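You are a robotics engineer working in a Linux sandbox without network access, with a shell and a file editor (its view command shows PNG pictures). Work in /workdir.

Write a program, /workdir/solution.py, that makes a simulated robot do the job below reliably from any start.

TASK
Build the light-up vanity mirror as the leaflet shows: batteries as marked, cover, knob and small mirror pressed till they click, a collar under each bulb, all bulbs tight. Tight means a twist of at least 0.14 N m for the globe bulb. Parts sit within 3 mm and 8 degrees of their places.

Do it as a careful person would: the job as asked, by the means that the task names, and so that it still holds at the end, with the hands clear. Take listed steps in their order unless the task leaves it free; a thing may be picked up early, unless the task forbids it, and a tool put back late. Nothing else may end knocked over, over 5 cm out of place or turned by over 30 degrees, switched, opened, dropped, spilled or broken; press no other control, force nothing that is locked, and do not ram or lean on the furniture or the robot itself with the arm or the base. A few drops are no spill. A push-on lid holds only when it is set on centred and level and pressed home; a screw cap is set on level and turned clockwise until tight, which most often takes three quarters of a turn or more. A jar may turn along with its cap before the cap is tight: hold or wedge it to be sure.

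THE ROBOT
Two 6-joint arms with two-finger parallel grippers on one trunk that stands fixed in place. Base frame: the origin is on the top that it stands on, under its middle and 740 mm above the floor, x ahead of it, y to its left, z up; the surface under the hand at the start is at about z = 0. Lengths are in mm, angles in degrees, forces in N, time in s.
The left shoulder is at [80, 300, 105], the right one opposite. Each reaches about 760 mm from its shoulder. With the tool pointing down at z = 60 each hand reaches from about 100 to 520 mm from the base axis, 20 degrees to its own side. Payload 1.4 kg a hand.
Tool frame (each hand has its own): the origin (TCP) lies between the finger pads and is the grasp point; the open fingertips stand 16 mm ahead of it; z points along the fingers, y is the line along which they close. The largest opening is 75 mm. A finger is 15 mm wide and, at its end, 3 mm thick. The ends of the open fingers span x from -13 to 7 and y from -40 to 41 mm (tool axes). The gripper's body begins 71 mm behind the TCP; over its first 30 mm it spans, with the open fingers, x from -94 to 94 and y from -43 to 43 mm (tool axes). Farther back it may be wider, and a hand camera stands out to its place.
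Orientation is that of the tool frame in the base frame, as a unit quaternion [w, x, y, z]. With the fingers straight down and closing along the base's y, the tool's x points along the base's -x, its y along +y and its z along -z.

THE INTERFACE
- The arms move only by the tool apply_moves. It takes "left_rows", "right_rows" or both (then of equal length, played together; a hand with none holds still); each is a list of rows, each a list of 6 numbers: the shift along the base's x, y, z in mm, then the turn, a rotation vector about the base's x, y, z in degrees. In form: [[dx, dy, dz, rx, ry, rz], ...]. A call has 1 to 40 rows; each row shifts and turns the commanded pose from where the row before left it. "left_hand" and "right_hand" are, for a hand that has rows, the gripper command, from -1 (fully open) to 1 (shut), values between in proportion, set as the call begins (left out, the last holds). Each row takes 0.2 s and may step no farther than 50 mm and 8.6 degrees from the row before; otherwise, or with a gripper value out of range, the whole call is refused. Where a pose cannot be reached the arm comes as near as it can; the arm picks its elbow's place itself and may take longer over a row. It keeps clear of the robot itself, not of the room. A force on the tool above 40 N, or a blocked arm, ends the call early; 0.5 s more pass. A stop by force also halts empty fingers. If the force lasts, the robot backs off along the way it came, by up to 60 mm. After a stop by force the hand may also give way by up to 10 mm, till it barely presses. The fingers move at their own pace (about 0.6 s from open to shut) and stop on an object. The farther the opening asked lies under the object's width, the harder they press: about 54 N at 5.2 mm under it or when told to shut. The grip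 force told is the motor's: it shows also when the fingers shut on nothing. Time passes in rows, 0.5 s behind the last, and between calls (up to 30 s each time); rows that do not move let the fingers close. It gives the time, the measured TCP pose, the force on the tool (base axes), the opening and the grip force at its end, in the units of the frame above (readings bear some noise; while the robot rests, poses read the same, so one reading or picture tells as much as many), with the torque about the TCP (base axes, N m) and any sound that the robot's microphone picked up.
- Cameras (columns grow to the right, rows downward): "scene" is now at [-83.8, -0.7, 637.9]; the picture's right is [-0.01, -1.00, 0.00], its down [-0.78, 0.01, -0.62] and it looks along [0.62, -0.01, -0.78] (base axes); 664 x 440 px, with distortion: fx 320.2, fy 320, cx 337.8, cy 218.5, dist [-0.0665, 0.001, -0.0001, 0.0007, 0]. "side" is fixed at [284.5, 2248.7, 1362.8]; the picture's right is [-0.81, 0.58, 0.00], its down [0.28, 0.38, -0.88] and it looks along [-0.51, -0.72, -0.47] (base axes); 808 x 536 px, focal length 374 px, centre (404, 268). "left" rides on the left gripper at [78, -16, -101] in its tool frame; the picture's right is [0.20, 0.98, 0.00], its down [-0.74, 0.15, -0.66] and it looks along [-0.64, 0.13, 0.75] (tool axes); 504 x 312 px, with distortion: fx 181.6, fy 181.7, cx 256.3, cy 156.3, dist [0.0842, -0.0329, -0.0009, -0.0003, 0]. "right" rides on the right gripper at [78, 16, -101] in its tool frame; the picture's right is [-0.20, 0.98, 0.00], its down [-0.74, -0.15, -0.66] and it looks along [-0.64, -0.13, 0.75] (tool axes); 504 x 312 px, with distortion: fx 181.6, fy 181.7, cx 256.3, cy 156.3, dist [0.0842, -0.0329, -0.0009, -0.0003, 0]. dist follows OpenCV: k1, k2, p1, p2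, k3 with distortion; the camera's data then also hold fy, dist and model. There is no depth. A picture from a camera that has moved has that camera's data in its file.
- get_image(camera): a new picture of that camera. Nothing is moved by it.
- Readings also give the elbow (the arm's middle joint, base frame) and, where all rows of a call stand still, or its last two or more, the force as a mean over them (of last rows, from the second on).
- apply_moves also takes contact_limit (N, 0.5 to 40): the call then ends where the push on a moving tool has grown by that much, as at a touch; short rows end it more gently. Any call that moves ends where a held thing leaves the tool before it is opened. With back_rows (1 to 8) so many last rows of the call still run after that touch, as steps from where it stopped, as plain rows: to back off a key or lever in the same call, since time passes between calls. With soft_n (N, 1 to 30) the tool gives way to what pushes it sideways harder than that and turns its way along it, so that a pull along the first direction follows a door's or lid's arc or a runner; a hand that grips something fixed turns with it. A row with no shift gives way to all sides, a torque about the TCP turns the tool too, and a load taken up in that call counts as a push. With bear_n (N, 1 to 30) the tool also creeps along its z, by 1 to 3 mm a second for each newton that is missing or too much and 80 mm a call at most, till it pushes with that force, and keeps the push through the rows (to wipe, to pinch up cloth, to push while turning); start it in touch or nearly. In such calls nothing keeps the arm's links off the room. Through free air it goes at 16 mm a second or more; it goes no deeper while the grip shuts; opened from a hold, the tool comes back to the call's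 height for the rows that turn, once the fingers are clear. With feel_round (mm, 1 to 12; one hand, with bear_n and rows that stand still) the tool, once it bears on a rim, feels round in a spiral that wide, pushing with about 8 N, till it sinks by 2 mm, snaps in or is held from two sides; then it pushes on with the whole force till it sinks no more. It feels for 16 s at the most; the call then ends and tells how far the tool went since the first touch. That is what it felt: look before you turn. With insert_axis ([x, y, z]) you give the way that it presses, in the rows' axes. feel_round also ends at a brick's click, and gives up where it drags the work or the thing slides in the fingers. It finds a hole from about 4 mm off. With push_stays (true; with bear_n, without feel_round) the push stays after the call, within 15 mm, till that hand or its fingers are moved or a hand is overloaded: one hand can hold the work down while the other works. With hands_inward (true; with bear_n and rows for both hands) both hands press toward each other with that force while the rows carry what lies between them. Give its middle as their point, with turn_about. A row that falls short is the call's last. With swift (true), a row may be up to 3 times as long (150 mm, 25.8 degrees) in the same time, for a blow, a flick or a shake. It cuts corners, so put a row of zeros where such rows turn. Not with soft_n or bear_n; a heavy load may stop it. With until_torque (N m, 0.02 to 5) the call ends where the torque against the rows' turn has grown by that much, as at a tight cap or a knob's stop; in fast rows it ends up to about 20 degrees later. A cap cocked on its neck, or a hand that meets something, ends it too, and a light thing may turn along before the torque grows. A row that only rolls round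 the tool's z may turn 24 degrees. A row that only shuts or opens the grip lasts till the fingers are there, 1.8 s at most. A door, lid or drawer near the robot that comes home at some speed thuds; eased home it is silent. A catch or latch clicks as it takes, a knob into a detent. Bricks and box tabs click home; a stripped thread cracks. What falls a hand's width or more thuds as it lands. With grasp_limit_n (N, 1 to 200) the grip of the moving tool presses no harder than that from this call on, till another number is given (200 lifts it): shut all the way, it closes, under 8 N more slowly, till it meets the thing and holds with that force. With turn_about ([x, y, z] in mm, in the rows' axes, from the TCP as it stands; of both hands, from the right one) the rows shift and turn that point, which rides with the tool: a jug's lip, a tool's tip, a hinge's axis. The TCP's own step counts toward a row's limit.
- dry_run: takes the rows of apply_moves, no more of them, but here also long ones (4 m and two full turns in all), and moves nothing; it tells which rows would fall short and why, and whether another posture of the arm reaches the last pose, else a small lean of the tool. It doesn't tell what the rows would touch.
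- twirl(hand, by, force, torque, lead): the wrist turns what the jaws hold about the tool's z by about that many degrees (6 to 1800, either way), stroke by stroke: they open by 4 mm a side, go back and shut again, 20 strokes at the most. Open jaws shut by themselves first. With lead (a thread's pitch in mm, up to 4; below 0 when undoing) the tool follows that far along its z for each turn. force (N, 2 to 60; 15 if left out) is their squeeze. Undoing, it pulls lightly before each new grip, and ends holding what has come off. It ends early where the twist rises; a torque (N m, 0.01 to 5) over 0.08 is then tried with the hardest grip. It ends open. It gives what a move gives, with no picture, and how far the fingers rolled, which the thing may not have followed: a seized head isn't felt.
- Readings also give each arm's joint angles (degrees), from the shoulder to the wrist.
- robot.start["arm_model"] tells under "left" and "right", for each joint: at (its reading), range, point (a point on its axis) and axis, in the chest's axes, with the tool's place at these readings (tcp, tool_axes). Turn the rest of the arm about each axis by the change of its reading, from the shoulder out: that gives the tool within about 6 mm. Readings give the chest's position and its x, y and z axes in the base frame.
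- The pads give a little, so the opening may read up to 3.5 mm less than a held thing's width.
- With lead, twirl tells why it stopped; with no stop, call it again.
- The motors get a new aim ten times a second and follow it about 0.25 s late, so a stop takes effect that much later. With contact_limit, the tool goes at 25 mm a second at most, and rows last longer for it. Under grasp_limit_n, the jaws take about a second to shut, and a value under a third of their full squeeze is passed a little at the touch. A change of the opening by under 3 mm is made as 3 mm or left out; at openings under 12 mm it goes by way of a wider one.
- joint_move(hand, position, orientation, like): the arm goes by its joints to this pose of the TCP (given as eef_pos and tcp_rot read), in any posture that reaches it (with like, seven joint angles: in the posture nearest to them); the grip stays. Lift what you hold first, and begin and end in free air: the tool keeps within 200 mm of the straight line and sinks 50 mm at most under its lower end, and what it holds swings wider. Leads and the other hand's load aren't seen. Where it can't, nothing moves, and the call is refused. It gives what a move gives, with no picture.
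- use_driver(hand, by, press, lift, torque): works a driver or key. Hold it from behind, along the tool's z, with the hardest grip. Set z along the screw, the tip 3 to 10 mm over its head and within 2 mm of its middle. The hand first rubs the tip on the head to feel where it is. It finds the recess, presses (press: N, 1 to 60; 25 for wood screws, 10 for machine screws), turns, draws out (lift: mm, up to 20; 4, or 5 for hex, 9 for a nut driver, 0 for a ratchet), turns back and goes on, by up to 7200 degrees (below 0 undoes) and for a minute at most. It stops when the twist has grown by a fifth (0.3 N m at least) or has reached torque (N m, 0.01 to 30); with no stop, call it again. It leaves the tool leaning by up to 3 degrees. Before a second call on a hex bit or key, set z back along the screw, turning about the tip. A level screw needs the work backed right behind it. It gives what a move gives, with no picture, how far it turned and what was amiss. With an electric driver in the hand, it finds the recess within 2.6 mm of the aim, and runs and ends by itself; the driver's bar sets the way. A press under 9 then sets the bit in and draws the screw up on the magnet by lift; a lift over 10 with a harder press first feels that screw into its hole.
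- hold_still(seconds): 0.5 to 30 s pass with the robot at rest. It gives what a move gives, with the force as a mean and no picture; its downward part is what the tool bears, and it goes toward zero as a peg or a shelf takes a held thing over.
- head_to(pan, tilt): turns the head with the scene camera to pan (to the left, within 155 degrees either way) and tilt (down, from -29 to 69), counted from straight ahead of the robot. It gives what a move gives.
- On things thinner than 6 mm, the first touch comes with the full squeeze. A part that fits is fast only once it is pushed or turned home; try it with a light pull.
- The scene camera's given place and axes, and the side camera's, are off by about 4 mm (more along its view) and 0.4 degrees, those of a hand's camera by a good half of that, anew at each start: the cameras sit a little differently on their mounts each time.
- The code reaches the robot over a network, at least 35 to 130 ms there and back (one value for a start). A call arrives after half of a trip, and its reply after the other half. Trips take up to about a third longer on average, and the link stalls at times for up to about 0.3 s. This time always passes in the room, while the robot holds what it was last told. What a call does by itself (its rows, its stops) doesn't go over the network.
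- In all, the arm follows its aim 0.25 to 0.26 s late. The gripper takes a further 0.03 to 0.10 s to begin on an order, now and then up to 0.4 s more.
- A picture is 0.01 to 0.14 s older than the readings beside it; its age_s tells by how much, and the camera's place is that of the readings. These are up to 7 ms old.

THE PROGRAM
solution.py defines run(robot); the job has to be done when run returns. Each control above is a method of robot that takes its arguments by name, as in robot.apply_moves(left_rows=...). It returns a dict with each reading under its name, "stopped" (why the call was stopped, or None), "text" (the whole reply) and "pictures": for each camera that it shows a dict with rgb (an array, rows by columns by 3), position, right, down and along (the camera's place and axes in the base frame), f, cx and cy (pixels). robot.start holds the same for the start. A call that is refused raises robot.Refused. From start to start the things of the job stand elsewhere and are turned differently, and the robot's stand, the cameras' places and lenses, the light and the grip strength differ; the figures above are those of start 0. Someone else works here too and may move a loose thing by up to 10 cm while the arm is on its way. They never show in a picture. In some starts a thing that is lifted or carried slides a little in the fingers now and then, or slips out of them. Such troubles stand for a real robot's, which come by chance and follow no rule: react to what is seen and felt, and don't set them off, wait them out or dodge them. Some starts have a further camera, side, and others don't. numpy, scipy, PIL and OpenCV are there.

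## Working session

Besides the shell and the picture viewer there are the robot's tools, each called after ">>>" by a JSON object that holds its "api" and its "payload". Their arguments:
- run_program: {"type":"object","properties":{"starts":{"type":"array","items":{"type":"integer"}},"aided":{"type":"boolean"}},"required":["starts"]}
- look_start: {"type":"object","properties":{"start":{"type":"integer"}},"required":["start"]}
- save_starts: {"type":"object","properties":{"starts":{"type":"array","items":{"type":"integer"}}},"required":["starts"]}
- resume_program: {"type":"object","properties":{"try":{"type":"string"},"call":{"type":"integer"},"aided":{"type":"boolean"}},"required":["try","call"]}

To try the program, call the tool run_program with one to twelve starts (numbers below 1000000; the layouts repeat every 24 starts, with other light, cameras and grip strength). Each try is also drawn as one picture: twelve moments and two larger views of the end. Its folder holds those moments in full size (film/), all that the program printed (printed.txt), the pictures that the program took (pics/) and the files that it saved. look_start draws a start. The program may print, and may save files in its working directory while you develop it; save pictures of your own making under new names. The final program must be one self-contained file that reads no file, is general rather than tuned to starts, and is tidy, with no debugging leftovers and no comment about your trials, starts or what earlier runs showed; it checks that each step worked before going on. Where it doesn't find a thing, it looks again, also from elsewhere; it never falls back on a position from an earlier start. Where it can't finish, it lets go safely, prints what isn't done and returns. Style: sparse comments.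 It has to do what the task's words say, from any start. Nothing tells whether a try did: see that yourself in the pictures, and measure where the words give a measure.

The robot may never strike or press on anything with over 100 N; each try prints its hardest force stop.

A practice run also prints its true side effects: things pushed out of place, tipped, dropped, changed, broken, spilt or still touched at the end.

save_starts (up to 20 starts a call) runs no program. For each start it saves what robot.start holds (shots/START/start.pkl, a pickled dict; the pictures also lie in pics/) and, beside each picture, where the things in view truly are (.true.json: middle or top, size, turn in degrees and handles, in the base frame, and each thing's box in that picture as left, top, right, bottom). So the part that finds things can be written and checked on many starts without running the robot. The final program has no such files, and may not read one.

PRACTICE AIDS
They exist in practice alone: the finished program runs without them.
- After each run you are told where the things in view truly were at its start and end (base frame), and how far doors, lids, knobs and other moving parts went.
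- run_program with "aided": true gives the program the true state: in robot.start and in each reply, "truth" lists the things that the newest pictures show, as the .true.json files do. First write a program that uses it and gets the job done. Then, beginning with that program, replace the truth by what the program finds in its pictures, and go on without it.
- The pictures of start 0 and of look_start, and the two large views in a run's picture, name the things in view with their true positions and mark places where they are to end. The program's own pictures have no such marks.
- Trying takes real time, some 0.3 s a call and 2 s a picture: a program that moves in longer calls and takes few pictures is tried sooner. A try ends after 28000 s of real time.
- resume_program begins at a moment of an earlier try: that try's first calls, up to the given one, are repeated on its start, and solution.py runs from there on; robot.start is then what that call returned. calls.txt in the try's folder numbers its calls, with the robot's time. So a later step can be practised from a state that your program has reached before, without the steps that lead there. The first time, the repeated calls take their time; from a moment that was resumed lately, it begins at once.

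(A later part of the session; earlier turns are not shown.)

>>> {"api": "run_program", "payload": {"starts": [78,79,82,83]}}

```text
start 78: the program ran to its end; ended at 2083 s after 1078 calls; force stops 0; side effects: none; picture: runs/048_start78/film.png
truly, at the start (base frame, mm): bulb collar middle [230.0, 504.0, 17.0], turned 5.0 degrees; bulb collar middle [382.0, 480.0, 17.0], turned -25.0 degrees; bulb collar middle [501.0, 523.0, 17.0], turned -132.0 degrees; bulb collar middle [220.0, -152.0, 17.0], turned 9.0 degrees; bulb collar middle [238.0, -314.0, 9.0], turned 174.0 degrees; bulb collar middle [420.0, -148.0, 17.0], turned -90.0 degrees; globe bulb middle [157.0, 457.0, 17.0], turned -36.0 degrees; globe bulb middle [335.0, 410.0, 44.0], turned -90.0 degrees; globe bulb middle [482.0, 372.0, 24.0], turned -9.0 degrees; globe bulb middle [496.0, -167.0, 25.0], turned -100.0 degrees; globe bulb middle [176.0, 15.0, 17.0], turned 6.0 degrees; globe bulb middle [474.0, -98.0, 25.0], turned -162.0 degrees; battery middle [312.0, -170.0, 15.0], turned 12.0 degrees; battery middle [319.0, -130.0, 15.0], turned -161.0 degrees; battery middle [369.0, -300.0, 7.0], turned -5.0 degrees; battery cover middle [335.0, 563.0, 18.0], turned 0.0 degrees
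truly, at the end (base frame, mm): bulb collar middle [442.0, 308.0, 39.0], turned -132.0 degrees; bulb collar middle [439.0, 32.0, 39.0], turned 19.0 degrees; bulb collar middle [368.0, 33.0, 39.0], turned 1.0 degrees; bulb collar middle [371.0, 309.0, 39.0], turned 133.0 degrees; bulb collar middle [297.0, 34.0, 39.0], turned 145.0 degrees; bulb collar middle [300.0, 310.0, 39.0], turned -62.0 degrees; globe bulb middle [439.0, 32.0, 65.0], turned -152.0 degrees; globe bulb middle [443.0, 308.0, 65.0], turned 164.0 degrees; globe bulb middle [372.0, 309.0, 65.0], turned 1.0 degrees; globe bulb middle [297.0, 34.0, 65.0], turned -119.0 degrees; globe bulb middle [301.0, 310.0, 65.0], turned 165.0 degrees; globe bulb middle [368.0, 33.0, 65.0], turned -124.0 degrees; battery cover middle [244.0, 204.0, 40.0], turned -90.0 degrees; dimmer knob middle [242.0, 57.0, 39.0], turned -60.0 degrees; magnifying mirror middle [321.0, 109.0, 40.0], turned -83.0 degrees; pink pyjama shorts middle [376.0, -434.0, 34.0], its own corners (two of the hem, then the upper outer ends) [[386.0, -388.0, 1.0], [257.0, -397.0, 1.0], [258.0, -501.0, 5.0], [406.0, -527.0, 2.0]], the middle of its top edge [300.0, -454.0, 1.0], 18% lying open
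the mirror is built

start 79: the program ran to its end; ended at 2876 s after 1422 calls; force stops 0; side effects: none; picture: runs/048_start79/film.png
truly, at the start (base frame, mm): bulb collar middle [148.0, 499.0, 9.0], turned 88.0 degrees; bulb collar middle [497.0, 434.0, 17.0], turned -80.0 degrees; bulb collar middle [399.0, 358.0, 17.0], turned -152.0 degrees; bulb collar middle [270.0, -268.0, 17.0], turned -111.0 degrees; bulb collar middle [335.0, -248.0, 17.0], turned -90.0 degrees; bulb collar middle [529.0, -379.0, 15.0], turned 16.0 degrees; globe bulb middle [180.0, 347.0, 17.0], turned 60.0 degrees; globe bulb middle [375.0, 266.0, 32.0], turned 148.0 degrees; globe bulb middle [518.0, 343.0, 25.0], turned -119.0 degrees; globe bulb middle [525.0, -239.0, 25.0], turned 130.0 degrees; globe bulb middle [335.0, -170.0, 44.0], turned -90.0 degrees; globe bulb middle [420.0, -170.0, 44.0], turned -90.0 degrees; battery middle [262.0, -426.0, 7.0], turned 168.0 degrees; battery middle [365.0, -380.0, 7.0], turned 176.0 degrees; battery cover middle [335.0, 463.0, 18.0], turned 0.0 degrees; dimmer knob middle [355.0, -314.0, 16.0], turned 154.0 degrees
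truly, at the end (base frame, mm): bulb collar middle [441.0, 207.0, 39.0], turned -73.0 degrees; bulb collar middle [300.0, 209.0, 39.0], turned -51.0 degrees; bulb collar middle [370.0, -67.0, 39.0], turned -176.0 degrees; bulb collar middle [370.0, 208.0, 39.0], turned -103.0 degrees; bulb collar middle [299.0, -68.0, 39.0], turned -18.0 degrees; bulb collar middle [441.0, -68.0, 39.0], turned 46.0 degrees; globe bulb middle [299.0, -68.0, 65.0], turned -137.0 degrees; globe bulb middle [300.0, 208.0, 65.0], turned -159.0 degrees; globe bulb middle [371.0, 208.0, 65.0], turned 139.0 degrees; globe bulb middle [370.0, -68.0, 65.0], turned -133.0 degrees; globe bulb middle [442.0, 208.0, 65.0], turned -121.0 degrees; globe bulb middle [441.0, -68.0, 65.0], turned -16.0 degrees; battery cover middle [245.0, 102.0, 40.0], turned -90.0 degrees; dimmer knob middle [244.0, -45.0, 39.0], turned -177.0 degrees; magnifying mirror middle [322.0, 8.0, 40.0], turned 139.0 degrees; pink pyjama shorts middle [376.0, -534.0, 33.0], its own corners (two of the hem, then the upper outer ends) [[386.0, -488.0, 1.0], [257.0, -497.0, 1.0], [257.0, -601.0, 5.0], [406.0, -627.0, 2.0]], the middle of its top edge [300.0, -554.0, 1.0], 18% lying open
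trying again: the cover lies otherwise
trying again: the cover lies otherwise
trying again: the cover does not go in
trying again: the cover lies otherwise
trying again: the collar is gone
trying again: no collar was in sight
trying again: no collar was in sight
trying again: the bulb lies otherwise
trying again: the bulb is gone
trying again: no bulb was in sight
trying again: no bulb was in sight
the mirror is built

start 82: the program ran to its end; ended at 2071 s after 1020 calls; force stops 0; side effects: none; picture: runs/048_start82/film.png
truly, at the start (base frame, mm): bulb collar middle [335.0, 388.0, 17.0], turned -90.0 degrees; bulb collar middle [398.0, 405.0, 17.0], turned -80.0 degrees; bulb collar middle [335.0, -248.0, 17.0], turned -90.0 degrees; bulb collar middle [468.0, -182.0, 17.0], turned -82.0 degrees; globe bulb middle [161.0, 357.0, 17.0], turned -129.0 degrees; globe bulb middle [499.0, 342.0, 25.0], turned -15.0 degrees; globe bulb middle [519.0, 413.0, 25.0], turned -70.0 degrees; globe bulb middle [335.0, -170.0, 44.0], turned -90.0 degrees; globe bulb middle [446.0, -357.0, 25.0], turned -98.0 degrees; battery middle [327.0, -422.0, 7.0], turned -5.0 degrees; battery cover middle [325.0, 473.0, 18.0], turned 5.0 degrees; magnifying mirror middle [494.0, -259.0, 15.0], turned 104.0 degrees; mirror frame middle [345.0, 70.0, 29.0], turned -90.0 degrees; craft board middle [450.0, 70.0, 15.0], turned -90.0 degrees; pink pyjama shorts middle [376.0, -534.0, 34.0], its own corners (two of the hem, then the upper outer ends) [[386.0, -488.0, 1.0], [257.0, -497.0, 1.0], [258.0, -601.0, 5.0], [406.0, -627.0, 2.0]], the middle of its top edge [300.0, -554.0, 1.0], 18% lying open; leaflet middle [594.0, 70.0, 141.0], turned -90.0 degrees
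truly, at the end (base frame, mm): bulb collar middle [300.0, -67.0, 39.0], turned 30.0 degrees; globe bulb middle [300.0, -68.0, 65.0], turned -143.0 degrees; battery cover middle [245.0, 102.0, 40.0], turned -90.0 degrees; dimmer knob middle [245.0, -45.0, 39.0], turned -39.0 degrees; pink pyjama shorts middle [376.0, -534.0, 34.0], its own corners (two of the hem, then the upper outer ends) [[386.0, -488.0, 1.0], [257.0, -497.0, 1.0], [258.0, -601.0, 5.0], [406.0, -627.0, 2.0]], the middle of its top edge [300.0, -554.0, 1.0], 18% lying open; mirror frame middle [345.0, 70.0, 29.0], turned -90.0 degrees
trying again: no knob was in sight
the mirror is built

start 83: the program ran to its end; ended at 2293 s after 1208 calls; force stops 0; side effects: none; picture: runs/048_start83/film.png
truly, at the start (base frame, mm): bulb collar middle [267.0, 619.0, 15.0], turned 8.0 degrees; bulb collar middle [317.0, 474.0, 17.0], turned -127.0 degrees; bulb collar middle [399.0, 486.0, 17.0], turned -73.0 degrees; bulb collar middle [265.0, -182.0, 17.0], turned -30.0 degrees; bulb collar middle [253.0, -307.0, 9.0], turned 87.0 degrees; bulb collar middle [530.0, -224.0, 17.0], turned 107.0 degrees; globe bulb middle [164.0, 478.0, 17.0], turned 55.0 degrees; globe bulb middle [382.0, 614.0, 21.0], turned 156.0 degrees; globe bulb middle [529.0, 439.0, 25.0], turned 5.0 degrees; globe bulb middle [250.0, -70.0, 44.0], turned -90.0 degrees; globe bulb middle [518.0, -159.0, 25.0], turned -131.0 degrees; globe bulb middle [408.0, -144.0, 25.0], turned -21.0 degrees; battery middle [335.0, -148.0, 15.0], turned 146.0 degrees; battery middle [339.0, -285.0, 12.0], turned 100.0 degrees; battery middle [347.0, -218.0, 15.0], turned -86.0 degrees; battery cover middle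 [335.0, 563.0, 18.0], turned 0.0 degrees
truly, at the end (base frame, mm): bulb collar middle [300.0, 308.0, 39.0], turned 8.0 degrees; bulb collar middle [442.0, 308.0, 39.0], turned 112.0 degrees; bulb collar middle [441.0, 33.0, 39.0], turned -33.0 degrees; bulb collar middle [370.0, 308.0, 39.0], turned -152.0 degrees; bulb collar middle [370.0, 34.0, 39.0], turned 60.0 degrees; bulb collar middle [299.0, 32.0, 39.0], turned 137.0 degrees; globe bulb middle [441.0, 33.0, 65.0], turned -145.0 degrees; globe bulb middle [300.0, 309.0, 65.0], turned 124.0 degrees; globe bulb middle [371.0, 309.0, 65.0], turned 120.0 degrees; globe bulb middle [442.0, 309.0, 65.0], turned -104.0 degrees; globe bulb middle [299.0, 33.0, 65.0], turned -134.0 degrees; globe bulb middle [370.0, 33.0, 65.0], turned -117.0 degrees; battery cover middle [244.0, 203.0, 40.0], turned -90.0 degrees; dimmer knob middle [244.0, 56.0, 39.0], turned 126.0 degrees; magnifying mirror middle [322.0, 109.0, 40.0], turned -59.0 degrees; pink pyjama shorts middle [376.0, -434.0, 34.0], its own corners (two of the hem, then the upper outer ends) [[386.0, -388.0, 1.0], [257.0, -397.0, 1.0], [258.0, -501.0, 5.0], [406.0, -527.0, 2.0]], the middle of its top edge [300.0, -454.0, 1.0], 18% lying open
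trying again: the battery lies otherwise
trying again: the cover lies otherwise
trying again: the collar lies otherwise
the mirror is built
```

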